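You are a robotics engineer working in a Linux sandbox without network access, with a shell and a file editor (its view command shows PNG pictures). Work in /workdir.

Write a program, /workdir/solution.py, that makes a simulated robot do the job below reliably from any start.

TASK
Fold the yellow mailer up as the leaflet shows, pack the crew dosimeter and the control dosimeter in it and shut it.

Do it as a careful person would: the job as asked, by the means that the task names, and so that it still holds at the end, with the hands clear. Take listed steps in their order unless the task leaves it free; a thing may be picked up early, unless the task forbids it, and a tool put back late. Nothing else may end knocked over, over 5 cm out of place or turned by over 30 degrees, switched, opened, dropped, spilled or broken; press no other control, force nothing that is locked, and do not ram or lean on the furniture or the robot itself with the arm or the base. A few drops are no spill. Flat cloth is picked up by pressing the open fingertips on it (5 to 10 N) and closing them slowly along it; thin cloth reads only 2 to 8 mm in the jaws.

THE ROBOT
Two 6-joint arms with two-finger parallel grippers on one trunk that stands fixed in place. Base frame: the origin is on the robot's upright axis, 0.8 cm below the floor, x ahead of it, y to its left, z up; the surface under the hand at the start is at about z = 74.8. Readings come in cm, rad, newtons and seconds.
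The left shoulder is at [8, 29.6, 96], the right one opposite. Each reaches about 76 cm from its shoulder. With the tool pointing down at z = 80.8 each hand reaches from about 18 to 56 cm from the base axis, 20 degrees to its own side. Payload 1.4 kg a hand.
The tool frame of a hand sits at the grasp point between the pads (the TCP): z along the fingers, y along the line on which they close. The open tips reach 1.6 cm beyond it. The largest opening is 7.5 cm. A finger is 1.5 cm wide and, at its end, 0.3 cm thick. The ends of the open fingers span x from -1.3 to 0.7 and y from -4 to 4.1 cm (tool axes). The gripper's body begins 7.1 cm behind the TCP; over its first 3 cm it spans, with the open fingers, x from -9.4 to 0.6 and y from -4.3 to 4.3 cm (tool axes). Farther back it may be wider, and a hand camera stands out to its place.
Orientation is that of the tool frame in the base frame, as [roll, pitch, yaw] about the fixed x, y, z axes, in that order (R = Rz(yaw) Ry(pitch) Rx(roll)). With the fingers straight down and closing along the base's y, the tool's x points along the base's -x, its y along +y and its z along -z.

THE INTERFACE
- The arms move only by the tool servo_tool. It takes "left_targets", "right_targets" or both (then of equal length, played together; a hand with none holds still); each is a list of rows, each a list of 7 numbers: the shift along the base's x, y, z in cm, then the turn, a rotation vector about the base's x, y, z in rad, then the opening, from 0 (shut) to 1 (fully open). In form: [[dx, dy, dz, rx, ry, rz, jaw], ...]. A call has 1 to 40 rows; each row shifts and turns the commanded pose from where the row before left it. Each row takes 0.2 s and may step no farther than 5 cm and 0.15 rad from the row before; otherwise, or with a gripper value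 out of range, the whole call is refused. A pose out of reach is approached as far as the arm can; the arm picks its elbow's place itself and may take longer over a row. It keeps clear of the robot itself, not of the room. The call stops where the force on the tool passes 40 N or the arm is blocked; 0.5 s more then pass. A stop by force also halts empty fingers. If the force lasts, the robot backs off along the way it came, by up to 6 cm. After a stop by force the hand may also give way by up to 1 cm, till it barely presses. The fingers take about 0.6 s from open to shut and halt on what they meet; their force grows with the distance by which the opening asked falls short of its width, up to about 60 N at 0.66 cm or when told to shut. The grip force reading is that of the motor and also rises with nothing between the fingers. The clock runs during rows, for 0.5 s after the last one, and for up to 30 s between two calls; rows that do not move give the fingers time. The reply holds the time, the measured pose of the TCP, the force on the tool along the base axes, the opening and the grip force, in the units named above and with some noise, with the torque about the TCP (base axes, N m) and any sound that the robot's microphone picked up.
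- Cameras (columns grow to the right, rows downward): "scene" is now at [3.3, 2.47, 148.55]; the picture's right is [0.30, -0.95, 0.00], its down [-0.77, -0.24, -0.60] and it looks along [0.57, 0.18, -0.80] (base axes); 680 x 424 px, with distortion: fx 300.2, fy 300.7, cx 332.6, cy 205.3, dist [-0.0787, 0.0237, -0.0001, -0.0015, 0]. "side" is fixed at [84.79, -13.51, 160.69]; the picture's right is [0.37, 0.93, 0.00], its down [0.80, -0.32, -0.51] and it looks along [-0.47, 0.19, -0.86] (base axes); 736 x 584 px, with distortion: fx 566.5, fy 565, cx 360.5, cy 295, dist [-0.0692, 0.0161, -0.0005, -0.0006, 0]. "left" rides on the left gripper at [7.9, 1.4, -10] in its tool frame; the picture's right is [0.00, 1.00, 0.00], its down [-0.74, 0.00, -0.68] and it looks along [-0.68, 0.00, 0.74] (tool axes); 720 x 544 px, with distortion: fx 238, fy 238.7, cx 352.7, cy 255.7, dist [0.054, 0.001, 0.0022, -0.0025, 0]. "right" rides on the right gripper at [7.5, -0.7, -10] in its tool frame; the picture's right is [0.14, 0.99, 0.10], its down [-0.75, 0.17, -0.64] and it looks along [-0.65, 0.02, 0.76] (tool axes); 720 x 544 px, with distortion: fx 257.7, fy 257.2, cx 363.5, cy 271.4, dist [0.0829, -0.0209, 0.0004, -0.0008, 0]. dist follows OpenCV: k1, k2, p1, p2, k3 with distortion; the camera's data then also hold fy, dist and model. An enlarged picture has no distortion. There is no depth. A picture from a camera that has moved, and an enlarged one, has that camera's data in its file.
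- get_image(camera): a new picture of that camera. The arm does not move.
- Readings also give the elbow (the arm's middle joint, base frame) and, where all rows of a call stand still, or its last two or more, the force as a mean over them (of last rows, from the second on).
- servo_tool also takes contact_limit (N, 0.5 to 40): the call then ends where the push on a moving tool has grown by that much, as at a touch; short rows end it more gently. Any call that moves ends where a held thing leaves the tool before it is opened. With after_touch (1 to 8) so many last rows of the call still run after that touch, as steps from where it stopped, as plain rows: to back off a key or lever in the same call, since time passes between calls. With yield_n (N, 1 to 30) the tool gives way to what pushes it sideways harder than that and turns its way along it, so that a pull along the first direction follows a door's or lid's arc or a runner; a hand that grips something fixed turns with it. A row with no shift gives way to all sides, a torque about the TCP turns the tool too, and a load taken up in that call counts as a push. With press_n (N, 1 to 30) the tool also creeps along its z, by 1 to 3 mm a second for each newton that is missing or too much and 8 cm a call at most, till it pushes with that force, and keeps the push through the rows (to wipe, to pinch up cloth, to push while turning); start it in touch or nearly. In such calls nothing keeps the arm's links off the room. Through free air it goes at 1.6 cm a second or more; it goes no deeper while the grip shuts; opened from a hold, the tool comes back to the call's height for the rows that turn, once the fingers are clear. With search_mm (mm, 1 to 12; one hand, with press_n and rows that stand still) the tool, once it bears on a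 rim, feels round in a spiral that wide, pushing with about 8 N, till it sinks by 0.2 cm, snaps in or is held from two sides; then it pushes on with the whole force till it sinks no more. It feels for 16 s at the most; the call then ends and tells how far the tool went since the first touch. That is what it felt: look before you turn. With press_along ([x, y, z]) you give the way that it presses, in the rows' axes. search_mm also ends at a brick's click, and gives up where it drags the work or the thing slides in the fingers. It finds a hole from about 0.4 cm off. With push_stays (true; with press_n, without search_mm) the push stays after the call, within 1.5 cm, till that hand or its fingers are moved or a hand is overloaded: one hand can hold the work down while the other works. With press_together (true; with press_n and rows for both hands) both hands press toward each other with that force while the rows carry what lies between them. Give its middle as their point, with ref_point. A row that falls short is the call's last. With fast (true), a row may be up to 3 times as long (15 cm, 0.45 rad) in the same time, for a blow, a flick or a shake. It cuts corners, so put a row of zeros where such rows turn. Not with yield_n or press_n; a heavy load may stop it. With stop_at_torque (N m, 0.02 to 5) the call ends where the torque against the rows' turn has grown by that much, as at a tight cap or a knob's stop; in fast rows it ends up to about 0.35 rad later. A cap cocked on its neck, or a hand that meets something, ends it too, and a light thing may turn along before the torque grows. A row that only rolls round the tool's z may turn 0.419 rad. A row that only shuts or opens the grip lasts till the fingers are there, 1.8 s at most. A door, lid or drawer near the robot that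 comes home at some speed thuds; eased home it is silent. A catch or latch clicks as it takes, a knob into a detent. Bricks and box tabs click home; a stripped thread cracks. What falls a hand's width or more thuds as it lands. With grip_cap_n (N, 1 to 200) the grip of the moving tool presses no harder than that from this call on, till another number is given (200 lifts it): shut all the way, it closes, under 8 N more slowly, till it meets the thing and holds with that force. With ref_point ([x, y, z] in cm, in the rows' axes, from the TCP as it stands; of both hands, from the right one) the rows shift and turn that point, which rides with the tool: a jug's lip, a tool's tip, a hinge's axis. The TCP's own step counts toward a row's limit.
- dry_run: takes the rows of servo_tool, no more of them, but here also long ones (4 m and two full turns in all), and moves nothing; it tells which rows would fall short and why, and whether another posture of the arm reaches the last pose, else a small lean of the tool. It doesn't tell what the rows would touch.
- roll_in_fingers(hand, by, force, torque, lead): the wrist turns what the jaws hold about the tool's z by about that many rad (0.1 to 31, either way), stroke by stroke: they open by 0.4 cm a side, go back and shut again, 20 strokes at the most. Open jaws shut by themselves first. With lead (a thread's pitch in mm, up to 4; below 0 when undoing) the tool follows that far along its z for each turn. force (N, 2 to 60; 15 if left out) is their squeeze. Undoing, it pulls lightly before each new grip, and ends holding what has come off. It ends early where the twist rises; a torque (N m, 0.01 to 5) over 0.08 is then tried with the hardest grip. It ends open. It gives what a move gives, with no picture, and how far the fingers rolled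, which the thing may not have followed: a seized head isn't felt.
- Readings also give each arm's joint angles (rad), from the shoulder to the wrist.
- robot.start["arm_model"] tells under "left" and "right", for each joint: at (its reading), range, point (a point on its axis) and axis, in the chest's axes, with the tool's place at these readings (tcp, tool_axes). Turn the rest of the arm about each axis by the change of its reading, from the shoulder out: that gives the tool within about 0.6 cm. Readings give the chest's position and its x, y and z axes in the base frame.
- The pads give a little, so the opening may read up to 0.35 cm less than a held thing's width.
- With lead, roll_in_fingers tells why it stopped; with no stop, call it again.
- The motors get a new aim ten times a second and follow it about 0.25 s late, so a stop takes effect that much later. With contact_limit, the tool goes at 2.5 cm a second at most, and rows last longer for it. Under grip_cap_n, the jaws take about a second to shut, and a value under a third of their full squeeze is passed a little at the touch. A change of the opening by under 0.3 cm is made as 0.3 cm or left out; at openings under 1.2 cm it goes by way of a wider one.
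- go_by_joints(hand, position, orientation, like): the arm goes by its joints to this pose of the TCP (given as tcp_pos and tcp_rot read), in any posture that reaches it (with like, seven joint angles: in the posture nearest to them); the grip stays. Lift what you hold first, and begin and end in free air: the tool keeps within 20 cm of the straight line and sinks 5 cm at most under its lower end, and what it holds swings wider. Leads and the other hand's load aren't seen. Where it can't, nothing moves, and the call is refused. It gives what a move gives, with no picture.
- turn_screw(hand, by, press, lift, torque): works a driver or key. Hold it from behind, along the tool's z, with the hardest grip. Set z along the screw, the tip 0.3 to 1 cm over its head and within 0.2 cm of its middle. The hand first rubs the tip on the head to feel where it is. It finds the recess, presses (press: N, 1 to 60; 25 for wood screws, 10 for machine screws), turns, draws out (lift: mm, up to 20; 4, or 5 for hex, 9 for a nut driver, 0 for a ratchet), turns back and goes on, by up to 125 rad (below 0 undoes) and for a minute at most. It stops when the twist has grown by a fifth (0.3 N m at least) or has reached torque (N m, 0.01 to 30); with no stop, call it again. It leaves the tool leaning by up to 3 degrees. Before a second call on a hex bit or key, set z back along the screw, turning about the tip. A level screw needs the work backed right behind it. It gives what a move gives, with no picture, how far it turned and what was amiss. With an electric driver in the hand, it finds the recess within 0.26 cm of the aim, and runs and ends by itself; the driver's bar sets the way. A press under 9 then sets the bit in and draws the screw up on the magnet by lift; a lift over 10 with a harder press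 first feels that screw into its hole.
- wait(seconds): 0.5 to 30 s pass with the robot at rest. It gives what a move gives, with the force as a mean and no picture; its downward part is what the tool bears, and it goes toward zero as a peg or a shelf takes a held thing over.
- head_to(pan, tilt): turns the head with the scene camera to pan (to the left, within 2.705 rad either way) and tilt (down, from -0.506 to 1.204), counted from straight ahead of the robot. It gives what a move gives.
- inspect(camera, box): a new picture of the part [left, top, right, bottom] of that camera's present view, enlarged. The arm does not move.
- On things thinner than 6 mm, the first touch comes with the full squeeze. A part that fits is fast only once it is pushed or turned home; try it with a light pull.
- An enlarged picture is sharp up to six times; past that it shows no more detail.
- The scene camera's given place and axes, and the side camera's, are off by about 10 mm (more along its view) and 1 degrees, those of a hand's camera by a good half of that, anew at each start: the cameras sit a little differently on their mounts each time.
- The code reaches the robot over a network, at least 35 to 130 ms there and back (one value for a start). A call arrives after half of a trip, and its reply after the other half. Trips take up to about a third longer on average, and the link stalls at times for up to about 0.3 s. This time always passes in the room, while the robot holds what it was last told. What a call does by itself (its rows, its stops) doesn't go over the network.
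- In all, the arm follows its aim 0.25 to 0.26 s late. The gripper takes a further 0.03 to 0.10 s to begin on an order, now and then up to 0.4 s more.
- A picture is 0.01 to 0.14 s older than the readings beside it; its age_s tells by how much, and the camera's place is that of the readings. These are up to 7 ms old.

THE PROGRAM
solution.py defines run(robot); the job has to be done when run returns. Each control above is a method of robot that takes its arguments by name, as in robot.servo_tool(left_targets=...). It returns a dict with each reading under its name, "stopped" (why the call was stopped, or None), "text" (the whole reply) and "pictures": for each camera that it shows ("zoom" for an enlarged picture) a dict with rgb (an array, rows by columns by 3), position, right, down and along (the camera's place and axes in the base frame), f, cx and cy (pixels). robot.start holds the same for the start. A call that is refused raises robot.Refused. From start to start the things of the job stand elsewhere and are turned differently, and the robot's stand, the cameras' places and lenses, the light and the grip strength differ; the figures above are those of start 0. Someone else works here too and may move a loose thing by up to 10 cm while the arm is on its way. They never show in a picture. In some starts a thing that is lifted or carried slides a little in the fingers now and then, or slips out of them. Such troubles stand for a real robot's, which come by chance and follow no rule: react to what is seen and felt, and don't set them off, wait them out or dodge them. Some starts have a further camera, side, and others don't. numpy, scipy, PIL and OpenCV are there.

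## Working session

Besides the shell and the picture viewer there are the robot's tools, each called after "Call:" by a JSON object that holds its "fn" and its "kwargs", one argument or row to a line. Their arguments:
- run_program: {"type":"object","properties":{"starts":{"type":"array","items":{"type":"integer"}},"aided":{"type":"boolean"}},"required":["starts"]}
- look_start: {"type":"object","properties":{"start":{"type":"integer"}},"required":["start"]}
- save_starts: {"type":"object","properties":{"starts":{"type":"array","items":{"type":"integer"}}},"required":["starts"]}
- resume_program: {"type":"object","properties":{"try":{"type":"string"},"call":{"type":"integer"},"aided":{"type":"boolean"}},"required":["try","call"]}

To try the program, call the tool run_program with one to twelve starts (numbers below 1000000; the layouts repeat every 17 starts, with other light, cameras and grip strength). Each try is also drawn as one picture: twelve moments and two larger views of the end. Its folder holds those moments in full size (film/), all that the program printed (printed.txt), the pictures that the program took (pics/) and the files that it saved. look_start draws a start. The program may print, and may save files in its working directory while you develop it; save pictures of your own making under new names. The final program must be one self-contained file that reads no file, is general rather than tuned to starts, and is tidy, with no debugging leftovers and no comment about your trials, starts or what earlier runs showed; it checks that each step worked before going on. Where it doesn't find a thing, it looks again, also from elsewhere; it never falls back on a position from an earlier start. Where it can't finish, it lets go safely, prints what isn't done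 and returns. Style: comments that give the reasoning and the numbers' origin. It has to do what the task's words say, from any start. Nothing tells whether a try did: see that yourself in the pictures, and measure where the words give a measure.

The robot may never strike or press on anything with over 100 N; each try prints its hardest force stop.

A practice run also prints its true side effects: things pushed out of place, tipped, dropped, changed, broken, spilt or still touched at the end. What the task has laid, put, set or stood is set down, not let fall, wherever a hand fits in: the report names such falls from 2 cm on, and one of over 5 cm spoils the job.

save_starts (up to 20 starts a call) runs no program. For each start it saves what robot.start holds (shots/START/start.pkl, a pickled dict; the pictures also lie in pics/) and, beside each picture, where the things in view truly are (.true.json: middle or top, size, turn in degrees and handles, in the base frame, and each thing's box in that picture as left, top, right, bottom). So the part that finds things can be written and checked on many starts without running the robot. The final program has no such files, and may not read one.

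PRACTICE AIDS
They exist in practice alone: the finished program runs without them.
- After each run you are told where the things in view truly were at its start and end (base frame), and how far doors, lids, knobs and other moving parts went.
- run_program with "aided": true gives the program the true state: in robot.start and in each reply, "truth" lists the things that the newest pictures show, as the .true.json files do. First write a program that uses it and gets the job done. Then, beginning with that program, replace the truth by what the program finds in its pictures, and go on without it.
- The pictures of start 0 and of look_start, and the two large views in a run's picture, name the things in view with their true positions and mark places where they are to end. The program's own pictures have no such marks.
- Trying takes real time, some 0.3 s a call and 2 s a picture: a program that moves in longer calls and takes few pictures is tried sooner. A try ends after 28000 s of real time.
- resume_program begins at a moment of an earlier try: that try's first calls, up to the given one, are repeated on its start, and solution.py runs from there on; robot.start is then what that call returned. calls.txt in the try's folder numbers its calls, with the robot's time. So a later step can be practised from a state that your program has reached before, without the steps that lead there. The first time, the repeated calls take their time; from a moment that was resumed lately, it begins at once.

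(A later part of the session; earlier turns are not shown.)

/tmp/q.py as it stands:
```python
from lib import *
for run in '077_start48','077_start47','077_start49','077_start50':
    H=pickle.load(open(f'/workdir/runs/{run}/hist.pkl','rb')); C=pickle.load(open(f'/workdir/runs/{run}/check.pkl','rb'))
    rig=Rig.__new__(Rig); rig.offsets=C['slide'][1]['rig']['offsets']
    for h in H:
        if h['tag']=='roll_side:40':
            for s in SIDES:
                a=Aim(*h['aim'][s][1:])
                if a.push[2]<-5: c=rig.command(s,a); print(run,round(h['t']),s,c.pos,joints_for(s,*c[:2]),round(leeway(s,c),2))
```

```bash
cd /workdir/dev; ls; cat job2.py; cat q.py
```

```text
aid.py
ajar.py
an_f.py
an_g.py
an_k.py
base.py
cal.py
col.py
core.py
dos.py
e.py
ed.py
ends.py
ev.py
eyes.py
final.py
geo.py
harness.py
hue.py
job0.py
job1.py
job2.py
job3.py
kin.py
l.sh
l2.sh
l3.sh
lg.sh
lib.py
lk.py
m.py
mk.py
mock.py
model.py
old
p1.py
p2.py
pl.py
pl2.py
pl3.py
probe.py
q.py
rel.py
see.py
sm.sh
steps.py
steps.txt
t_dos.py
t_map.py
util.py
v067
v068
v075
v081
v085
v087
vl.py
x_touch.py
    # ------------------------------------------------------------ packing

    def grip_brick(self, s, frame, up=0, gap=0, place=(0, 0), lean=0):
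        """The jaws on a dosimeter's long sides, pitched so that in the box they clear both front wall and lid."""
        return frame.at(s, (place[0], place[1] - 1.3, 0.7 + up), lean, 29, gap=gap)

    def beside(self, s, up):
        return self.grip_brick(s, self.frame(), up, place=(self.box['L'] / 2 + self.box['H'] + 7, 0))

    def approach(self, brick):
        """The best way to take a dosimeter: the room to spare (cm), the hand, and the frame along the dosimeter."""
        (L, W, H), s = self.sizes, RIGHT if brick.foot[1] < self.box['y'] else LEFT
        card = [self.frame().point(s, (L / 2 + u, v, 0))[:2]
                for u, v in ((0, -W / 2), (0, 0), (0, W / 2), (H - 1.7, W / 2))]

        def room(frame):
            """The hand has to be in reach, ahead of the robot's beam, and clear of wall and wing on its way."""
            reach = 15 * min(leeway(s, self.grip_brick(s, frame, up)) for up in (0, 6)) - 1.2
            hand = np.vstack(hand_shapes(self.grip_brick(s, frame, 0, 7.5)) + hand_shapes(self.beside(s, 0)))
            swept = cv2.convexHull(hand[:, :2].astype('f4'))
            return min(reach, brick.foot[0] - BEAM - 18, *(-cv2.pointPolygonTest(swept, tuple(p), True) for p in card))

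        frame = max((Frame(*brick.foot, yaw) for yaw in (brick.yaw - 90, brick.yaw + 90) if sind(yaw) < 0.25), key=room)
        return room(frame), s, frame

    def better_place(self, brick):
        """The nearest place with room to take a dosimeter; but first, one from where the hand can pass the wing."""
        def outside(y):
            return (y - self.box['y']) * np.sign(brick.foot[1] - self.box['y']) - self.box['L'] / 2 - self.box['H']

        spots = PLAN[::5, ::5][((depth_in(self.table) > 4.5) & (outside(PLAN[..., 1]) > 11))[::5, ::5]]
        spots = sorted(spots, key=lambda spot: np.linalg.norm(spot - brick.foot[:2]))
        require(spots, 'there is no room beside the box')
        if outside(brick.foot[1]) < 9.5:
            return spots[0]
        return max(spots, key=lambda spot: min(self.approach(brick._replace(foot=np.r_[spot, brick.foot[2]]))[0], 3))

    def carry(self, name, brick):
        """Lays a dosimeter in its half of the box; ends early where it has been moved or slips from the jaws."""
        rig, (_, W, H), half = self.rig, self.sizes, self.halves[name]
        _, s, frame = self.approach(brick)

        def loaded():
            return rig.aim[s].gap == 0 and 3.5 < rig.reading(s).gap < 6

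        def inside(z, v=0, gap=0):
            return self.grip_brick(s, self.frame(), up + z, gap, (s * half * (width / 2 + 0.55), v), -7 * s * half)

        def set_down(path):
            rig.move({s: path}, speed=5)
            free = self.eased(s)._replace(gap=width + 0.9)
            rig.move({s: free}, hold=0.4)
            rig.move({s: moved(free, 2.5 * Z)}, speed=10)

        rig.move({s: self.grip_brick(s, frame, 6, 7.5)}, speed=15, hold=0.4)
        near = find_dosimeter(self.eyes.hand(s), name, self.table, self.box['z']) or brick
        if np.linalg.norm(near.foot - brick.foot) < 3 and abs(sind(near.yaw - brick.yaw)) < 0.2:
            frame.origin = near.foot
            rig.move({s: [self.grip_brick(s, frame, up, 7.5) for up in (3.5, 0)]}, speed=6)
            rig.move({s: self.grip_brick(s, frame)}, hold=1, grip_cap_n=20)
        width, up = rig.reading(s).gap, frame.place(s, rig.tip(s))[2] - 0.7
        try:
            if loaded():  # low over the table, so that it would not fall far
                rig.move({s: [self.grip_brick(s, frame, 1.8), self.beside(s, 1.8)]}, speed=10, hold=0.2)
            if loaded():
                self.look(PLACE)
                rig.move({s: [self.beside(s, H + 2.8), inside(H + 2.8)]}, speed=10)
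                if loaded():  # its far end goes to 0.7 from the back wall, leaving the front free for the tuck flap
                    set_down([inside(0.8), inside(0.45, W / 2 - 4.95)])
                rig.move({s: [inside(H, -2, 2), self.beside(s, H + 2)]}, speed=10)
        finally:
            if loaded():
                set_down([self.eased(s)._replace(pos=np.r_[rig.pose(s).pos[:2], self.beside(s, up + 0.3).pos[2]])])
        rig.move({s: self.lifted(s, 2) + [self.parked(s)]}, speed=15, hold=0.2)

    def packed(self, name):
        """Whether a quarter or more of the dosimeter's top, of some 40 square cm, shows over the box's floor."""
        box = self.look(dict(PLACE, lid=8, tuck=8))
        coloured = from_above(self.views[0], tint(self.views[0], name), box['z'] + THICK) > 0.04
        return (coloured & drawn([corners(box)['floor']])).sum() * CELL ** 2 > 10

    def pack(self, name):
        self.let_go()
        if not self.halves:
            half = 1 if self.dosimeter('crew').foot[1] < self.dosimeter('control').foot[1] else -1
            self.halves = dict(crew=half, control=-half)
        for _ in range(7):
            if self.packed(name):
                return
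            brick = self.dosimeter(name)
            if self.approach(brick)[0] > 1:
                self.carry(name, brick)
            else:
                self.shove(brick.foot, self.better_place(brick))
        raise Failed(f'the {name} dosimeter does not get into the box')

    # ------------------------------------------------------------ the lid

    @property
    def closed(self):
        """The lid's angle from upright."""
        return self.box['back'] + self.box['lid'] - 90

    def lid_frame(self, closed=0):
        """The frame that has the lid upright over the back wall, when it is in fact closed by that angle."""
        _, W, H = self.sizes
        frame = self.frame()
        frame.origin += H * cosd(self.box['back']) * frame.axes[:, 1]
        return frame.swung((0, W / 2, H), closed)

    def take_lid(self, s):
        """Comes down over the tuck flap, pinches the lid's upper edge and tips it 10 degrees toward the robot."""
        self.let_go()
        box = self.look(dict(PLACE, lid=8, tuck=5), dict(front=90, back=89))
        if abs(wrap(box['yaw'] + 90)) > 7 or np.hypot(box['x'] - self.home[0], box['y'] - self.home[1]) > 3:
            self.take_front(s)
            self.let_go()
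            self.look(dict(PLACE, lid=8, tuck=5))
        L, W, H = self.sizes

        def at(closed, up=0, gap=0):
            return self.lid_frame(closed).at(s, (L / 2 - 5.2 + 1.5 * up, W / 2, H + W - 2 + up), 48, 0, -90, gap)

        # The hand stands still while the jaws shut, and then moves slowly: a jerk would slide the dosimeters
        # toward the front wall, where the tuck flap needs room.
        self.rig.move({s: [at(self.closed, up, 5) for up in (4, 0)]})
        self.pinch(s, [at(self.closed, gap=gap) for gap in (3.5, 1.8, 0)], FULL_GRIP, 'lid')
        self.rig.move({s: at(10)}, speed=3)
        self.holder = s, 'lid'
        self.look(dict(PLACE, lid=5), dict(lid=11, tuck=0))

    def fold_wing(self, s):
        """Sweeps a fingertip round the wing's crease, as for the ears, while the other hand holds the lid."""
        self.take_lid(-s)
        rig, (L, W, H), frame = self.rig, self.sizes, self.lid_frame(self.closed)

        def at(a, r=H - 2.2, force=0):
            u, v = r * cosd(a) + 0.6 * sind(a), r * sind(a) - 0.4 * cosd(a)
            return frame.at(s, (L / 2 - 0.82 + u, W / 2 - v, H + 0.58 * W), 58, np.interp(a, (20, 150), (-5, 30)), -90,
                            push=(-force * sind(a), -force * cosd(a), 0))

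        self.expect([('wing', side) for side in SIDES], 92, range(0, 110, 15))
        rig.move({s: [at(-10, 11), at(-18, 7), at(-45, H - 1.4)]})
        rig.steer(s, [at(a, force=2 * (0 < a < 150)) for a in range(0, 145, 18)], speed=6)
        rig.move({s: at(168)}, speed=6)
        rig.wait(SET - 2)
        rig.move({s: [at(a) for a in (140, 115, 90)] + [at(35, 8), self.aside(s)]}, speed=10, hold=0.2)
        self.let_go()

    def fold_wings(self):
        """A wing 15 degrees short of square would land on its wall, so one that comes near that is folded again."""
        for least in 86, 86, 86, 83, 80:
            box = self.look(dict(PLACE, lid=8))
            s = min(RIGHT, LEFT, key=lambda s: box['wing', s])
            if box['wing', s] > least:
                return
            self.fold_wing(s)
        raise Failed('a wing does not stay folded')

    def fold_tuck(self, s):
        """Pinches the tuck flap and bends it past square. The wrist tips by 75 degrees; the lid leans back for more."""
        self.take_front(-s)
        rig, (L, W, H) = self.rig, self.sizes

        def at(closed, tipped, up=0, gap=0):
            frame = self.lid_frame(closed).swung((0, W / 2, H + W - 0.2), tipped - closed)
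            return frame.at(s, (L / 2 - 6.5 + up, W / 2, H + W + 1.1 + up), 32, 0, -90, gap)

        tipped = max(10, self.closed + self.box['tuck'])
        above = at(self.closed, tipped, 5, 5)
        rig.move({s: [moved(above, -8 * s * Y), above, at(self.closed, tipped, 0, 5)]})
        self.pinch(s, at(self.closed, tipped), FULL_GRIP, 'tuck flap')
        self.expect(['tuck'], 60, (0, 30, 60))
        rig.move({s: [at(-15, max(tipped, 25)), at(-40, 55), at(-42, 75)]}, speed=6, hold=2)
        # The lid is drawn forward again as far as the wrist allows, and let go about where both creases rest.
        closed = max((c for c in range(-15, 25, 5) if min(leeway(s, at(c, c + 48, up)) for up in (0, 4.5)) > 0.12),
                     default=-20)
        rig.move({s: [at(-20, 60), at(closed, closed + 48)]}, speed=6, hold=1)
        leaving = [at(closed - 12, closed + 44, up, gap) for up, gap in ((0, 0), (0, 4), (4.5, 4))]
        rig.move({s: leaving + [self.aside(s)]}, hold=0.2)
        box = self.look(dict(PLACE, lid=10), dict(back=89, lid=closed - 18))
        require(box['tuck'] > 45, 'the tuck flap does not stay folded')

    def view_lid(self, s):
        """Measures the lid from the side, by a hand's camera: from above, a half open lid has a shut one's outline."""
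        self.rig.move({s: self.frame().at(s, (self.box['L'] / 2 + 12, 0, 9), 50, 0, -90, 7.5)}, hold=0.4)
        for _ in range(2):  # the angles are tried anew once the place is known
            self.unsure.update(lid=range(-10, 91, 10), tuck=(30, 60, 90))
            self.look(PLACE, hand=s)

    def astride(self, s, closed, folded, push=(0, 0, 0), off=0.1):
        """The jaws astride the tuck flap's crease, one fingertip on the flap and the other on or over the lid."""
        _, W, H = self.sizes
        crease = (0, W / 2, H + 0.3) + (W - 0.2) * forward(closed)  # a leaning fingertip's corner hangs 0.3 lower
        on_flap = crease + 2.6 * forward(closed + folded) + off * forward(closed + folded - 90)
        _, v, z = crease - 3.2 * forward(closed) + off * forward(closed - 90) - on_flap
        frame, gap = self.lid_frame().swung(on_flap, max(-5, np.degrees(np.arctan2(z, v)))), min(np.hypot(v, z), 5.2)
        aim = reachable(s, [frame.at(s, on_flap + gap / 2 * Y, lean, 0, -90, gap) for lean in range(36, 67, 6)])
        return aim._replace(push=self.frame().axes @ push)

    def lower_lid(self, s):
        """One finger lowers the lid while the other steers the tuck flap in behind the front wall."""
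        rig, (_, W, H) = self.rig, self.sizes

        def clearing(by):
            """How far the lid is closed when the flap, hanging straight down, clears the front wall by that much."""
            return np.degrees(np.arccos((H - 0.55 + by) / (W - 0.2)))

        def stop(behind, out=0, up=0, push=0):
            """The other hand's fingertip behind the back wall, to take the push on the flap."""
            place = (out - 0.5, W / 2 + 0.4 + behind, H - 1.6 + up)
            return self.lid_frame().at(-s, place, 42, 0, -90, push=-push * Y)

        start = self.astride(s, self.closed, self.box['tuck'], off=2)
        rig.move({s: [moved(start, Z - 12 * s * Y), start]})
        for closed, folded in zip(np.linspace(self.closed, clearing(3), 4), (62, 70, 76, 80)):
            rig.move({s: self.astride(s, closed, folded, -Z)}, speed=6)
            require(np.linalg.norm(rig.lag(s)) < 1.8, 'the lid catches on something')
        rig.move({-s: [stop(3, 14, 3), stop(3), stop(1.5)]})
        rig.move({-s: stop(0)}, speed=4)
        marks = (2.3, 150), (1.6, 168), (1, 184), (0, 186), (-0.7, 186), (-1.3, 184)
        steering = [self.astride(s, clearing(by), tipped - clearing(by), (0, 2.5, -1.5)) for by, tipped in marks]
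        trim = rig.steer(s, steering, speed=4, others={-s: stop(0, push=2.5)})
        for by, folded in (-1.5, 60), (-2, 30), (-3, 15):  # the flap's finger swings out over the front wall
            rig.move({s: moved(self.astride(s, clearing(by), folded, -2 * Z), trim / 2), -s: stop(0.3)}, speed=4)
        rig.move({s: self.astride(s, 90, 0, -6 * Z)}, speed=3)
        rig.wait(SET + 3)
        rig.move({s: self.lifted(s, 4) + [self.aside(s)], -s: [stop(2), stop(2, 2, 4), self.aside(-s)]}, speed=6)
        self.box.update(lid=90, tuck=90)

    def shut_lid(self, s):
        self.let_go()
        self.view_lid(-s)
        if self.closed < SHUT:
            self.lower_lid(s)
            self.view_lid(-s)
        require(self.closed >= SHUT, 'the lid does not stay shut')

    def leave(self):
        """Shutting draws the box toward the robot, so near the table's edge it is slid back."""
        self.rig.move({s: [self.aside(s), self.parked(s)] for s in SIDES})
        for _ in range(3):
            box = self.look(PLACE)
            room = min(x - self.free(y)[0] for x, y, _ in corners(box)['floor'])
            if room > 1:
                return
            start = self.frame().origin
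            box['x'] += 3 - room
            self.shove(start, (box['x'], box['y']), box['H'] + 0.2)
        raise Failed('the box is at the edge of the table')
from lib import *
for f in sorted(glob.glob('../runs/08[1-9]*/looks.pkl')+glob.glob('../runs/09[0347]*/looks.pkl')+glob.glob('../runs/07[57]*/looks.pkl')):
    try: Ls=pickle.load(open(f,'rb'))
    except Exception: print(f,'unreadable'); continue
    Ls=[l for l in Ls if l['tag'].startswith(('view_lid','leave')) and l['after']['lid']>80 and l['after']!=l['before']]
    out=''
    for l in Ls[-3:]:
        v=mkview(l['views'][0]); J=Job.__new__(Job); J.box=l['after']; L,W,H=J.sizes
        vs=np.arange(-W/2,W/2,.05)
        P=np.array([[J.frame().point(1,(u,x,H)) for x in vs] for u in np.linspace(-L/4,L/4,9)])
        y=np.median(v.sample(v.yellow,v.project(P.reshape(-1,3))[0].reshape(9,-1,2)),axis=0)
        w=y<(np.median(y)+y.max())/2
        n=len(vs)//2; a=n-np.argmin(w[n::-1]); b=n+np.argmin(w[n:])
        out+=' | near %.2f far %.2f  near/W %.3f mid %.2f'%(vs[a]+W/2,W/2-vs[b],vs[a]/W+.5,(vs[a]+vs[b])/2)
    if out: print(f[8:20],'W=%.1f'%W,'true',l['truth']['lid']['now'],out)
```

```bash
cd /workdir/dev; cat job3.py; cat ajar.py; cat final.py; cat ends.py; cat ed.py; wc -l core.py see.py eyes.py job*.py
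```

```text
# The steps, in the leaflet's order.
STEPS = [('find the mailer', Job.survey),
         ('make room', Job.make_room),
         ('slide the blank within reach', Job.slide),
         ('fold the front and back walls', Job.fold_walls),
         ('turn the mailer round', Job.turn_round),
         ('fold the right ears', Job.fold_ears, RIGHT),
         ('fold the left ears', Job.fold_ears, LEFT),
         ('raise the left wall', Job.raise_side, LEFT),
         ('lock the left wall', Job.roll_side, LEFT),
         ('raise the right wall', Job.raise_side, RIGHT),
         ('lock the right wall', Job.roll_side, RIGHT),
         ('pack the crew dosimeter', Job.pack, 'crew'),
         ('pack the control dosimeter', Job.pack, 'control'),
         ('fold the wings', Job.fold_wings),
         ('fold the tuck flap', Job.fold_tuck, RIGHT),
         ('shut the lid', Job.shut_lid, RIGHT),
         ('leave the box safe on the table', Job.leave)]
TRIES = 3


def run(robot):
    job = Job(robot)
    for i, (_, step, *arguments) in enumerate(STEPS):
        for _ in range(TRIES):
            try:
                step(job, *arguments)
                break
            except (Failed, robot.Refused) as trouble:
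                print(f'Letting go: {trouble}.')
                job.stand_back()
        else:
            print('Not done: ' + ', '.join(what for what, *_ in STEPS[i:]) + '.')
            return
    print('The mailer is folded, packed and shut.')
"""harness build that starts at shut_lid on the ajar box at the end of 087_start212"""
import os,pickle,glob,base64,zlib
os.system('python3 mk.py shut_lid..')
d=sorted(glob.glob('../runs/09*_start212/check.pkl'))[0]; t,st=pickle.load(open(d,'rb'))['end']
b=st['job']['box']
for k in b:
    if k not in('L','W','H','x','y','z','yaw','tilt','floor'): b[k]=90
b.update(x=42.8,y=0,yaw=-88,front=88,back=89)
open('../solution.py','a').write('RESUME='+repr({0:base64.b64encode(zlib.compress(pickle.dumps(st)))})+'\n')
print(d,{k:round(float(b[k]),1) for k in 'LWHz'})
"""writes the final solution.py"""
import py_compile,re
F=['core.py','see.py','eyes.py','job0.py','job1.py','job2.py','job3.py']
out=''
for f in F:
    t=open('/workdir/dev/'+f).read().strip('\n')+'\n'
    out+=('' if not out else '\n' if t.startswith('    ') else '\n\n')+t
open('/workdir/solution.py','w').write(out)
py_compile.compile('/workdir/solution.py',doraise=True)
for i,l in enumerate(out.split('\n')):
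    if len(l)>120 or l!=l.rstrip(): print(i+1,l)
from util import *
ims=[]
for d in sorted(glob.glob('../runs/'+sys.argv[1]+'*')):
    z=np.array(Image.open(sorted(glob.glob(d+'/pics/*_zoom.png'))[-1]).convert('RGB')); z=cv2.resize(z,(400,300),interpolation=cv2.INTER_AREA)
    cv2.putText(z,d[-3:],(5,25),0,.8,(255,0,0),2); ims.append(z)
montage(ims,4,'/tmp/a.png',400)
def sub(f,a,b):
    s=open(f).read(); assert s.count(a)==1,(f,a,s.count(a)); open(f,'w').write(s.replace(a,b))
def span(f,a,b,new):
    s=open(f).read(); i=s.index(a); j=s.index(b,i) if b else len(s); open(f,'w').write(s[:i]+new+s[j:])
  236 core.py
  308 see.py
  127 eyes.py
  488 job0.py
  176 job1.py
  250 job2.py
   36 job3.py
 1621 total
```

```bash
cd /workdir/dev; cat core.py see.py
```

```text
"""Folds the yellow mailer, packs both dosimeters in it and shuts it.

Lengths are in cm, forces in N and angles in degrees, except the joints' (rad).
A hand, and the mailer's end that it works on, is named by a sign s: +1 right, -1 left.
"""
import re
from collections import namedtuple
from contextlib import suppress
from itertools import product

import cv2
import numpy as np
from scipy.ndimage import binary_fill_holes
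from scipy.optimize import least_squares
from scipy.spatial.transform import Rotation

X, Y, Z = np.eye(3)
SIDES = LEFT, RIGHT = -1, 1
HAND = {LEFT: 'left', RIGHT: 'right'}


class Failed(Exception):
    """A step did not work."""


def require(condition, otherwise):
    if not condition:
        raise Failed(otherwise)


def unit(v):
    return np.asarray(v, float) / np.linalg.norm(v)


def sind(a):
    return np.sin(np.radians(a))


def cosd(a):
    return np.cos(np.radians(a))


def wrap(a):
    return (a + 180) % 360 - 180


def turn(rotvec):
    return cv2.Rodrigues(np.asarray(rotvec, float))[0]


def rotvec(R):
    return Rotation.from_matrix(R).as_rotvec()


def rot(axis, degrees):
    return turn(unit(axis) * np.radians(degrees))


# ---------------------------------------------------------------- the arms

# Links and joint ranges are those of robot.start['arm_model'].
UPPER, FORE, KINK, WRIST, ASIDE, TOOL = 26.4, 25.22, 0.240, 7.39, 4.4, 16.63
RANGE = np.array([[-2.583, 3.019], [-1.536, 2.059], [0.035, 3.054],
                  [-1.536, 1.536], [0.035, 3.107], [-2.059, 2.059]])
STIFFNESS = np.array([80, 80, 80, 10, 10, 10.])  # N m for each rad that a joint lags its command
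TIP = 1.6  # from the TCP to the fingertips
FULL_GRIP = 200  # the grip cap that means none

# Where the TCP is to be, how wide the jaws are, and with what force the fingertips push there.
Aim = namedtuple('Aim', 'pos rot gap push', defaults=(0., np.zeros(3)))


def moved(aim, shift):
    return aim._replace(pos=aim.pos + shift)


def change(a, b):
    return b.pos - a.pos, rotvec(b.rot @ a.rot.T)


def between(a, b, share):
    shift, twist = change(a, b)
    return Aim(a.pos + share * shift, turn(share * twist) @ a.rot, a.gap + share * (b.gap - a.gap))


def rows_needed(a, b, speed):
    """A row lasts 0.2 s and may turn by 0.15 rad; the jaws make about a third of their way in that time."""
    length, angle = map(np.linalg.norm, change(a, b))
    return 1 + int(max(length / (0.2 * speed), angle / 0.13, abs(b.gap - a.gap) / 2.3))


def servo_row(a, b):
    return np.r_[np.concatenate(change(a, b)), np.clip(b.gap / 7.5, 0, 1)].tolist()


def shoulder(s):
    return np.array([6., -30. * s, 96.])


def joints_for(s, pos, R):
    """The joint angles for a pose of the TCP; where that is too far, those of the arm stretched toward it."""
    x, _, z = R.T
    wrist = pos - ASIDE * x - TOOL * z - shoulder(s)
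    out = unit(wrist * [1, 1, 0])
    across = np.cross(Z, out)
    link = unit(z - across * (z @ across))
    r, h = (wrist - WRIST * link) @ out - 2, (wrist - WRIST * link)[2]
    span = np.clip(np.hypot(r, h), 3, UPPER + FORE - 1e-6)
    upper = np.arctan2(h, r) + np.arccos((UPPER ** 2 + span ** 2 - FORE ** 2) / (2 * UPPER * span))
    fore = np.arctan2(h, r) - np.arccos((FORE ** 2 + span ** 2 - UPPER ** 2) / (2 * FORE * span))
    bend = (fore - np.arctan2(link[2], link @ out) - KINK + np.pi) % (2 * np.pi) - np.pi
    x0 = np.cross(across, link)
    return np.array([s * np.arctan2(out[1], out[0]), np.pi / 2 - upper, upper - fore + KINK, bend,
                     np.pi / 2 - s * np.arcsin(z @ across), s * np.arctan2(np.cross(x0, x) @ z, x0 @ x)])


def arm_at(s, q):
    """The TCP's pose, the Jacobian and the joints' places for these joint angles."""
    out = np.array([np.cos(q[0]), s * np.sin(q[0]), 0])
    across = np.cross(Z, out)
    slopes = np.pi / 2 - np.cumsum([q[1], q[2] - KINK, q[3] + KINK])
    upper, fore, link = (np.cos(a) * out + np.sin(a) * Z for a in slopes)
    places = np.cumsum([shoulder(s), 2 * out, UPPER * upper, FORE * fore, WRIST * link, 0 * Z], axis=0)
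    x0 = np.cross(across, link)
    z = np.sin(q[4]) * link + s * np.cos(q[4]) * across
    x = np.cos(q[5]) * x0 + s * np.sin(q[5]) * np.cross(z, x0)
    pos = places[-1] + ASIDE * x + TOOL * z
    axes = np.array([s * Z, across, across, across, s * x0, s * z])
    return pos, np.c_[x, np.cross(z, x), z], np.r_[np.cross(axes, pos - places).T, axes.T], places


def leeway(s, aim):
    """How far (rad) the joint nearest to its end is from it. Each cm that the arm could still stretch counts as 0.1."""
    q = joints_for(s, aim.pos, aim.rot)
    return min(np.minimum(q - RANGE[:, 0], RANGE[:, 1] - q).min(), 0.65 * (q[2] - KINK) ** 2)


def reachable(s, aims):
    """The first of these aims with room for the joints' offsets (up to 0.07 rad) and for a push, or else the best."""
    return max(aims, key=lambda aim: min(leeway(s, aim), 0.14))


def sag(q):
    """Elbow and wrist bend past their motors, by up to 0.9 and 0.7 degrees, as the weight beyond reaches out."""
    return np.radians([0, 0, 0.9 * np.sin(q[1] + q[2] - KINK), 0.7 * np.sin(q[1] + q[2] + q[3]), 0, 0])


class Rig:
    """The two arms, moved and read in true poses: the joints' offsets are taken out both ways."""

    def __init__(self, robot):
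        self.robot, self.reply = robot, robot.start
        self.clicks = 0
        self.offsets = {s: np.zeros(6) for s in SIDES}
        self.sent = {s: self.reading(s) for s in SIDES}
        self.aim = {s: self.pose(s) for s in SIDES}

    def reading(self, s):
        R = Rotation.from_euler('xyz', self.reply[HAND[s] + '_tcp_rot']).as_matrix()
        gap = float(np.clip(self.reply[HAND[s] + '_finger_gap'], 0, 7.5))
        return Aim(np.array(self.reply[HAND[s] + '_tcp_pos'], float), R, gap)

    def joints(self, s):
        q = joints_for(s, *self.reading(s)[:2])
        return q + self.offsets[s] + sag(q)

    def pose(self, s):
        return Aim(*arm_at(s, self.joints(s))[:2], self.reading(s).gap)

    def tip(self, s):
        pose = self.pose(s)
        return pose.pos + TIP * pose.rot[:, 2]

    def lag(self, s):
        return self.aim[s].pos - self.pose(s).pos

    def force(self, s):
        return np.array(self.reply[HAND[s] + '_contact_force'], float)

    def command(self, s, aim):
        """The joints are springs, so a push is asked for by commanding each past its place by torque / stiffness."""
        q = joints_for(s, aim.pos, aim.rot)
        torque = arm_at(s, q)[2].T @ np.r_[aim.push, np.cross(TIP * aim.rot[:, 2], aim.push)] / 100
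        return Aim(*arm_at(s, q - self.offsets[s] - sag(q) + torque / STIFFNESS)[:2], aim.gap)

    def move(self, paths, speed=12, hold=0., **options):
        """Takes each hand through its aims, the hands in step, at speed cm/s; then stays for hold seconds."""
        paths = {s: [path] if isinstance(path, Aim) else path for s, path in paths.items()}
        stages = [{s: path[min(i, len(path) - 1)] for s, path in paths.items()}
                  for i in range(max(map(len, paths.values())))]
        track, stage_of = [{s: self.sent[s] for s in paths}], []
        for i, stage in enumerate(stages):
            legs = {s: (track[-1][s], self.command(s, aim)) for s, aim in stage.items()}
            n = max(rows_needed(a, b, speed) for a, b in legs.values())
            shares = [*np.arange(1, n + 1) / n] + [1] * round(hold / 0.2) * (stage is stages[-1])
            track += [{s: between(a, b, t) for s, (a, b) in legs.items()} for t in shares]
            stage_of += [i] * len(shares)
        for first in range(0, len(stage_of), 40):
            part = track[first:first + 41]
            rows = {HAND[s] + '_targets': [servo_row(a[s], b[s]) for a, b in zip(part, part[1:])] for s in paths}
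            self.reply = self.robot.servo_tool(**rows, **options)
            self.sent.update(part[-1])
            self.clicks += self.reply['text'].count('click')
            stopped = self.reply['stopped']
            if stopped or 'out of reach' in self.reply['text']:
                row = min(first + int((re.findall(r'row (\d+)', self.reply['text']) or [1])[0]), len(stage_of))
                if stopped:  # further rows count from where the hands really are
                    self.sent.update({s: self.reading(s)._replace(gap=self.sent[s].gap) for s in SIDES})
                else:  # they count from somewhere along the row that fell short
                    self.sent.update({s: between(track[row - 1][s], track[row][s], 0.5) for s in paths})
                if stopped and 'left the tool' in stopped:  # card that gives way counts as lost, too: the caller judges
                    rest = [{**self.aim, **stage} for stage in stages[stage_of[row - 1]:]]
                    return self.move({s: [stage[s] for stage in rest] for s in SIDES}, speed, hold, **options)
                self.aim.update({s: self.pose(s)._replace(gap=self.sent[s].gap) for s in SIDES})
                raise Failed(f'a move fell short ({stopped or "out of reach"})')
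        self.aim.update(stages[-1])

    def steer(self, s, path, speed, others=()):
        """Takes a hand that the card resists from aim to aim, making up for most of its lag; gives the last trim."""
        trim = 0 * Z
        for aim in path:
            self.move({s: moved(aim, trim), **dict(others)}, speed)
            require(np.linalg.norm(self.lag(s) - trim) < 2.2, 'the card catches on something')
            trim = np.clip(0.3 * trim + 0.7 * self.lag(s), -1.5, 1.5)
        return trim

    def settle(self, s):
        """Rows are relative, so a move that fell short leaves an error behind. Naming the pose outright ends it."""
        pos, R = self.sent[s][:2]
        with suppress(self.robot.Refused):
            self.reply = self.robot.go_by_joints(hand=HAND[s], position=pos.tolist(),
                                                 orientation=Rotation.from_matrix(R).as_euler('xyz').tolist())

    def wait(self, seconds):
        self.reply = self.robot.wait(seconds=seconds)

# ---------------------------------------------------------------- the mailer's shape

def blank(L, W, H):
    """The flat blank of a mailer L long, W deep and H high, in the proportions that its pictures show.

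    x runs to the mailer's right and y toward its lid, from the middle of its floor. Each panel
    has the panel that it hangs on, a point on that crease, the way out from there, and its outline.
    """
    def both(half):
        return half + [(-x, y) for x, y in half[::-1]]

    a, b, c = L / 2, W / 2, L / 2 - 0.82
    lid, tuck = b + H, b + H + W - 0.2
    end, ear = tuck + H - 0.55, 0.46 * W
    corner = [(a - 3.47 + 2.2 * cosd(t), end - 2.2 + 2.2 * sind(t)) for t in (0, 22, 45, 68, 90)]
    notch = [(1.1 * sind(t), -lid + 1.1 * cosd(t)) for t in (18, 54, 90)]
    panels = {'floor': (None, (0, 0), (0, 1), both([(a, -b), (a, b)])),
              'front': ('floor', (0, -b), (0, -1), both(notch + [(a - .22, -lid), (a - .22, -b)])),
              'back': ('floor', (0, b), (0, 1), both([(a - .22, b), (a - .22, lid)])),
              'lid': ('back', (0, lid), (0, 1), both([(c, lid), (c, tuck)])),
              'tuck': ('lid', (0, tuck), (0, 1), both([(a - 1.27, tuck)] + corner))}
    ears = [(0, .25), (ear - .4, .25), (ear, .65), (ear, .65 * H), (.55 * ear, H - .35), (0, H - .2)]
    wing = [(0, .15), (.325, .06 * W), (.53, .125 * W), (.735, .235 * W), (1, .44 * W), (1, W - 2.3), (0, W - .65)]
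    for s in SIDES:
        for name, parent, x0, outline in (
                ('front ear', 'front', a - .22, [(x, -b - y) for x, y in ears]),
                ('back ear', 'back', a - .22, [(x, b + y) for x, y in ears]),
                ('wing', 'lid', c, [(x * (H - .85), lid + y) for x, y in wing]),
                ('outer', 'floor', a, [(0, -b), (H, -b), (H, b), (0, b)]),
                ('top', ('outer', s), a + H, [(0, .2 - b), (.52, .2 - b), (.52, b - .2), (0, b - .2)]),
                ('inner', ('top', s), a + H + .52, [(0, .25 - b), (H - .1, .58 - b), (H - .1, b - .58), (0, b - .25)])):
            panels[name, s] = (parent, (s * x0, 0), (s, 0), [(s * (x0 + x), y) for x, y in outline])
    return panels


def corners(state):
    """Each panel's corners in the base frame. The state holds the sizes L, W, H, the floor's place x, y, z, its
    yaw, its tilt about the back crease, and under each panel's name the angle by which that one is folded."""
    R = rot(Z, state['yaw'])
    tilted = R @ rot(X, -state['tilt'])
    frames = {None: (tilted, [state[k] for k in 'xyz'] + (R - tilted)[:, 1] * state['W'] / 2)}
    result = {}
    for name, (parent, crease, way, outline) in blank(state['L'], state['W'], state['H']).items():
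        R0, t0 = frames[parent]
        R = R0 @ rot((way[1], -way[0], 0), state[name]) if state[name] else R0
        frames[name] = R, t0 + (R0 - R)[:, :2] @ crease
        result[name] = np.array(outline) @ R[:, :2].T + frames[name][1]
    return result


# ---------------------------------------------------------------- seeing

class View:
    """A picture with its camera. The rows of axes are the picture's right, its down and the way that it looks."""

    def __init__(self, picture):
        self.rgb = np.asarray(picture['rgb'], np.uint8)
        self.pos = np.array(picture['position'], float)
        self.axes = Rotation.from_matrix([picture[k] for k in ('right', 'down', 'along')]).as_matrix()
        self.given = self.pos, self.axes
        self.focal = np.array([picture['f'], picture.get('fy', picture['f'])])
        self.centre = np.array([picture['cx'], picture['cy']])
        self.dist = np.array(picture.get('dist', np.zeros(5)), float)
        self.size = np.array(self.rgb.shape[1::-1])
        self.hidden = np.zeros(self.rgb.shape[:2], np.uint8)
        self.doubt = (1.5, 1.5)  # cm and degrees by which the camera may be off
        self.palette = None  # the colours of the table and of the card, as this camera shows them
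        # The share of red and green that blue lacks: the same on lit and on shaded card.
        red, green, blue = np.moveaxis(cv2.GaussianBlur(self.rgb.astype('f4'), (0, 0), 0.8), 2, 0)
        self.yellow = (np.minimum(red, green) - blue) / (np.minimum(red, green) + 15)

    def shifted(self, shift):
        return self.pos + shift[:3], self.axes @ turn(np.radians(shift[3:])).T

    def project(self, points, shift=np.zeros(6)):
        """Pixels of points, and whether each is near enough to the axis (within 66 degrees) for the lens's model."""
        pos, axes = self.shifted(shift)
        x, y, z = axes @ (np.atleast_2d(points) - pos).T
        depth = np.maximum(z, 0.45 * np.hypot(x, y) + 1e-6)
        x, y = x / depth, y / depth
        k1, k2, p1, p2, k3 = self.dist
        r2 = x * x + y * y
        gain = 1 + r2 * (k1 + r2 * (k2 + r2 * k3)) + 2 * (p1 * y + p2 * x)
        return self.centre + self.focal * np.c_[x * gain + p2 * r2, y * gain + p1 * r2], z >= depth

    def sample(self, image, pixels, mode=cv2.INTER_LINEAR):
        pixels = np.clip(pixels, -9, 9999).astype('f4').reshape(len(pixels), -1, 2)
        return cv2.remap(image, pixels[..., 0], pixels[..., 1], mode).squeeze()

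    def hide(self, shapes):
        """Marks what these convex shapes (the robot's parts) may cover."""
        for points in shapes:
            pixels, seen = self.project(points)
            if seen.sum() > 2:
                cv2.fillConvexPoly(self.hidden, cv2.convexHull(pixels[seen].astype('i4')), 1)
        self.hidden = cv2.dilate(self.hidden, np.ones((9, 9)))

    def rim(self, panels):
        """Points on the card's outline against the background: as weights on its corners, as pixels, and their
        outward normals in the picture."""
        points = np.vstack(list(panels.values()))
        cover, found, first = np.zeros_like(self.hidden), [], 0
        for ring in panels.values():
            counts = 1 + (np.linalg.norm(np.roll(ring, -1, 0) - ring, axis=1) / 0.45).astype(int)
            edge = np.repeat(np.arange(len(ring)), counts)
            share = np.concatenate([np.arange(n) / n for n in counts])[:, None]
            start, end = np.eye(len(points))[first + edge], np.eye(len(points))[first + (edge + 1) % len(ring)]
            cv2.fillPoly(cover, [np.round(self.project((start + share * (end - start)) @ points)[0]).astype('i4')], 1)
            weights = start + (share + 0.5 / counts[edge, None]) * (end - start)
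            pixels, seen = self.project(weights @ points)
            along = self.project((weights + 1e-3 * (end - start)) @ points)[0] - pixels
            normals = along[:, ::-1] * [-1, 1] / (np.linalg.norm(along, axis=1)[:, None] + 1e-12)
            found.append((weights[seen], pixels[seen], normals[seen]))
            first += len(ring)
        weights, pixels, normals = (np.concatenate(part) for part in zip(*found))
        if len(pixels) < 2:
            return weights[:0], pixels[:0], normals[:0]
        # An edge belongs to the outline where card covers one side of it and not the other.
        near = self.sample(cover, pixels[:, None] + normals[:, None] * np.c_[[-5, -2.5, 2.5, 5]], cv2.INTER_NEAREST)
        side = (near.astype(int) @ [1, 1, -1, -1] / 2).astype(int)
        keep = ((side != 0) & (self.sample(self.hidden, pixels, cv2.INTER_NEAREST) == 0)
                & (np.minimum(pixels, self.size - pixels).min(1) > 6))
        return weights[keep], pixels[keep], (normals * side[:, None])[keep]

    def edges(self, pixels, normals, reach):
        """Where, within reach pixels along each normal, yellow ends; and whether it does so clearly."""
        steps = np.arange(-reach - 1.5, reach + 1.6, 0.5)
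        probes = np.clip(pixels[:, None] + normals[:, None] * steps[:, None], 0, self.size - 1)
        profile = self.sample(self.yellow, probes).reshape(len(pixels), -1)
        drop, steps = profile[:, :-6] - profile[:, 6:], steps[3:-3]
        drop *= self.sample(self.hidden, probes[:, 3:-3], cv2.INTER_NEAREST).reshape(drop.shape) == 0
        best = (np.minimum(drop, 0.25 + 0.2 * drop) * (1 - 0.3 * abs(steps) / reach)).argmax(1)
        peak = drop[np.arange(len(drop)), best][:, None]
        weight = np.maximum(drop - 0.6 * peak, 1e-9) * (abs(steps - steps[best, None]) < 3)
        return pixels + normals * (weight @ steps / weight.sum(1))[:, None], peak[:, 0] > 0.13

    def silhouette(self, state):
        """The pixels that the mailer covers and the robot does not."""
        cover = np.zeros_like(self.hidden)
        for ring in corners(state).values():
            cv2.fillPoly(cover, [np.round(self.project(ring)[0]).astype('i4')], 1)
        return cover > self.hidden

    def overlap(self, state):
        """How many more yellow pixels than others the mailer's silhouette covers."""
        card = np.percentile(self.yellow, 99.5)  # it fills a hundredth of the picture at least
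        return np.sign(self.yellow[self.silhouette(state)] - 0.62 * card).sum()

    def support(self, state, within=1.5):
        """On how many of the outline's points the picture agrees to within so many pixels, and how many are in view."""
        _, pixels, normals = self.rim(corners(state))
        if len(pixels) < 2:
            return 0, 0
        found, clear = self.edges(pixels, normals, within + 2)
        return (clear & (np.linalg.norm(found - pixels, axis=1) < within)).sum(), len(pixels)


def fit(views, state, doubts, reaches):
    """Draws the model's outline onto the card's edges in the views, searching less far each round.

    doubts names the entries of the state that may change, and by about how much.
    The cameras give way too, as far as their own doubt allows. Returns the new state and the cameras' shifts.
    """
    names = list(doubts)
    sigma = np.concatenate([list(doubts.values())] + [np.repeat(view.doubt, 3) for view in views])
    cameras = [(view.pos, view.axes) for view in views]

    def unpack(x):
        x = x * sigma
        return {**state, **{k: state[k] + d for k, d in zip(names, x)}}, x[len(names):].reshape(-1, 6)

    def all_corners(now):
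        return np.vstack(list(corners(now).values()))

    def misses(points, shifts):
        parts = [((views[i].project(weights @ points, shifts[i])[0] - found) * normals).sum(1)
                 for i, weights, found, normals in matches]
        return np.concatenate(parts) if parts else np.zeros(0)

    x = np.zeros(len(sigma))
    for reach in reaches:
        now, shifts = unpack(x)
        panels, matches = corners(now), []
        for i, view in enumerate(views):
            view.pos, view.axes = view.shifted(shifts[i])
            weights, pixels, normals = view.rim(panels)
            if len(pixels):
                found, clear = view.edges(pixels, normals, reach)
                matches.append((i, weights[clear], found[clear], normals[clear]))
            view.pos, view.axes = cameras[i]
        for _ in range(3):
            points = all_corners(unpack(x)[0])
            miss, slopes = misses(points, unpack(x)[1]), []
            for k, step in enumerate(1e-3 * np.eye(len(x))):
                now, shifts = unpack(x + step)
                slopes.append(1e3 * (misses(all_corners(now) if k < len(names) else points, shifts) - miss))
            # Edges far from the model count less and less: they belong to something else.
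            slopes, weight = np.array(slopes), 0.25 / (max(0.7, reach / 4) ** 2 + miss ** 2)
            x -= np.linalg.solve(slopes * weight @ slopes.T + np.eye(len(x)), slopes @ (weight * miss) + x)
    return unpack(x)


BEAM, BEAM_TOP = 16, 89  # where the robot's own shoulder beam ends, by the head camera's pictures
THICK = 1.8  # a dosimeter's height
Brick = namedtuple('Brick', 'foot yaw')  # the middle of its underside, and the way that its long sides run
CELL = 0.4  # the grain of a map of what lies ahead; PLAN holds each cell's x and y
PLAN = np.dstack(np.meshgrid(np.arange(0, 96, CELL), np.arange(-72, 72, CELL), indexing='ij'))


def from_above(view, image, z):
    """An image of the view, drawn on the map as if all in it lay at the height z."""
    points = np.c_[PLAN.reshape(-1, 2), np.full(PLAN.size // 2, z)]
    return view.sample(image, view.project(points)[0].reshape(PLAN.shape))


def cell(point):
    return tuple(np.clip(np.round((point[:2] - PLAN[0, 0]) / CELL), 0, np.array(PLAN.shape[:2]) - 1).astype(int))


def drawn(rings):
    """The cells of the map that these polygons cover."""
    cover = np.zeros(PLAN.shape[:2], np.uint8)
    for ring in rings:
        cv2.fillPoly(cover, [np.round((np.array(ring)[:, :2] - PLAN[0, 0])[:, ::-1] / CELL).astype('i4')], 1)
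    return cover


def depth_in(region):
    """How far each cell lies inside a region of the map."""
    return CELL * cv2.distanceTransform(region.astype(np.uint8), cv2.DIST_L2, 5)


def find_mailer(view, state, doubts, yaws, region=1):
    """Slides and turns the mailer's silhouette over a region of the map till it covers most yellow and least else."""
    yellow = from_above(view, view.yellow, state['z']) * region
    card = np.sort(yellow.ravel())[-int(120 / CELL ** 2)]  # however it is folded, more square cm than this show
    votes = np.clip((yellow / max(card, 0.2) - 0.7) * 6, -1, 1).astype('f4')
    votes[binary_fill_holes(votes > 0) & (votes < 0)] = 1  # the label on the lid, or a dosimeter in the box
    guesses = []
    for yaw in yaws:
        shadows = [view.pos + (ring - view.pos) * (state['z'] - view.pos[2]) / (ring[:, 2:] - view.pos[2])
                   for ring in corners({**state, 'x': 40, 'y': 0, 'yaw': yaw}).values()]
        stencil = drawn(shadows)[20:180, 100:260].astype('f4')  # 32 cm each way from that place
        stencil -= 0.7 * cv2.GaussianBlur(stencil, (0, 0), 5) * (stencil == 0)
        score = cv2.filter2D(votes, -1, stencil, borderType=cv2.BORDER_CONSTANT)
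        x, y = PLAN[np.unravel_index(score.argmax(), score.shape)]
        guesses.append((score.max(), {**state, 'x': x, 'y': y, 'yaw': yaw}))
    peaks = [g for g, a, b in zip(guesses, guesses[1:] + guesses, guesses[-1:] + guesses) if g[0] >= max(a[0], b[0])]
    fits = [fit([view], guess, dict(doubts, x=3, y=3, yaw=6), (10, 8, 5, 3, 2))[0]
            for _, guess in sorted(peaks, key=lambda g: -g[0])[:4]]
    return max(fits, key=lambda found: view.support(found)[0])


def find_table(view, state):
    """The table on the map: the even surface that borders on the blank, out to its edges and to the leaflet."""
    shade = np.log(cv2.GaussianBlur(view.rgb.astype('f4'), (0, 0), 1.2) + 10)
    slope = from_above(view, np.hypot(*np.gradient(shade, axis=(0, 1))).max(2), state['z'])
    shade, cover = from_above(view, shade, state['z']), drawn(corners(state).values())
    free = (cover == 0) & (PLAN[..., 0] > BEAM + 4) & (shade[..., 0] > 0)
    border = free & (cv2.dilate(cover, np.ones((19, 19))) > 0)
    even = free & (slope < max(0.018, 2.5 * np.percentile(slope[border], 25)))
    labels = cv2.connectedComponents(cv2.erode(even.astype(np.uint8), np.ones((5, 5))), connectivity=4)[1]
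    names, counts = np.unique(labels[border & (labels > 0)], return_counts=True)
    if not len(names):
        raise Failed('the table is not seen')
    usual = np.median(shade[labels == names[counts.argmax()]], axis=0)
    alike = [k for k in names if abs(np.median(shade[labels == k], axis=0) - usual).max() < 0.3]
    bare = cv2.dilate(np.isin(labels, alike).astype(np.uint8), np.ones((9, 9)))
    # The table goes on under the blank and the dosimeters, but not where the blank overhangs it.
    hull = cv2.fillConvexPoly(np.zeros_like(bare), cv2.convexHull(cv2.findNonZero(bare)), 1)
    return hull & cv2.morphologyEx(bare | cover, cv2.MORPH_CLOSE, np.ones((45, 45)))


def tint(view, name):
    """Above 0 where a pixel has the colour of the orange (crew) or the blue (control) dosimeter.

    Colours are taken as shares of the table's, which cancels the cast of the light and of the camera.
    """
    def hue(red, green, blue):  # 0 is red and 1 yellow, also where a glare pales them
        return (green - blue) / np.maximum(red - blue, 1e-3)

    table, card = view.palette
    red, green, blue = np.moveaxis(cv2.GaussianBlur(view.rgb.astype('f4'), (0, 0), 0.7) / table + 0.05, 2, 0)
    if name == 'crew':  # its hue is half of the card's
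        return np.minimum(0.72 - hue(red, green, blue) / min(hue(*card / table), 0.92), 0.78 - blue / red)
    return np.minimum(0.66 - red / blue, 0.82 - green / blue)


def find_dosimeter(view, name, table, z):
    """That dosimeter, a brick of about 8.5 by 4.8 lying on the table at the height z; None if it is not in the view."""
    colour = tint(view, name)
    found = []
    for ring in cv2.findContours((colour > 0).astype(np.uint8), cv2.RETR_EXTERNAL, cv2.CHAIN_APPROX_NONE)[0]:
        slopes = cv2.undistortPoints((ring - view.centre) / view.focal, np.eye(3), view.dist)[:, 0]
        rays = np.c_[slopes, np.ones(len(ring))] @ view.axes
        if len(ring) < 30 or rays[:, 2].max() > -0.2:
            continue
        # A brick's plan is what its outline has in common when cast on the planes of its foot and of its top.
        casts = [view.pos + rays * (height - view.pos[2]) / rays[:, 2:] for height in (z + 0.2, z + THICK - 0.2)]
        area, plan = cv2.intersectConvexConvex(*(cv2.convexHull(cast[:, :2].astype('f4')) for cast in casts))
        if area < 15:
            continue
        middle, (a, b), yaw = cv2.minAreaRect(plan)
        if 6 < max(a, b) < 11 and 2.2 < min(a, b) < 6.6 and area > 0.7 * a * b and (drawn([plan[:, 0]]) & table).any():
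            inside = cv2.drawContours(np.zeros(colour.shape, np.uint8), [ring], 0, 1, -1) > 0
            found.append((np.percentile(colour[inside], 70), Brick(np.array([*middle, z]), yaw + 90 * (b > a))))
    strength, brick = max(found, key=lambda f: f[0], default=(0, None))
    return brick if strength > 0.07 else None
```

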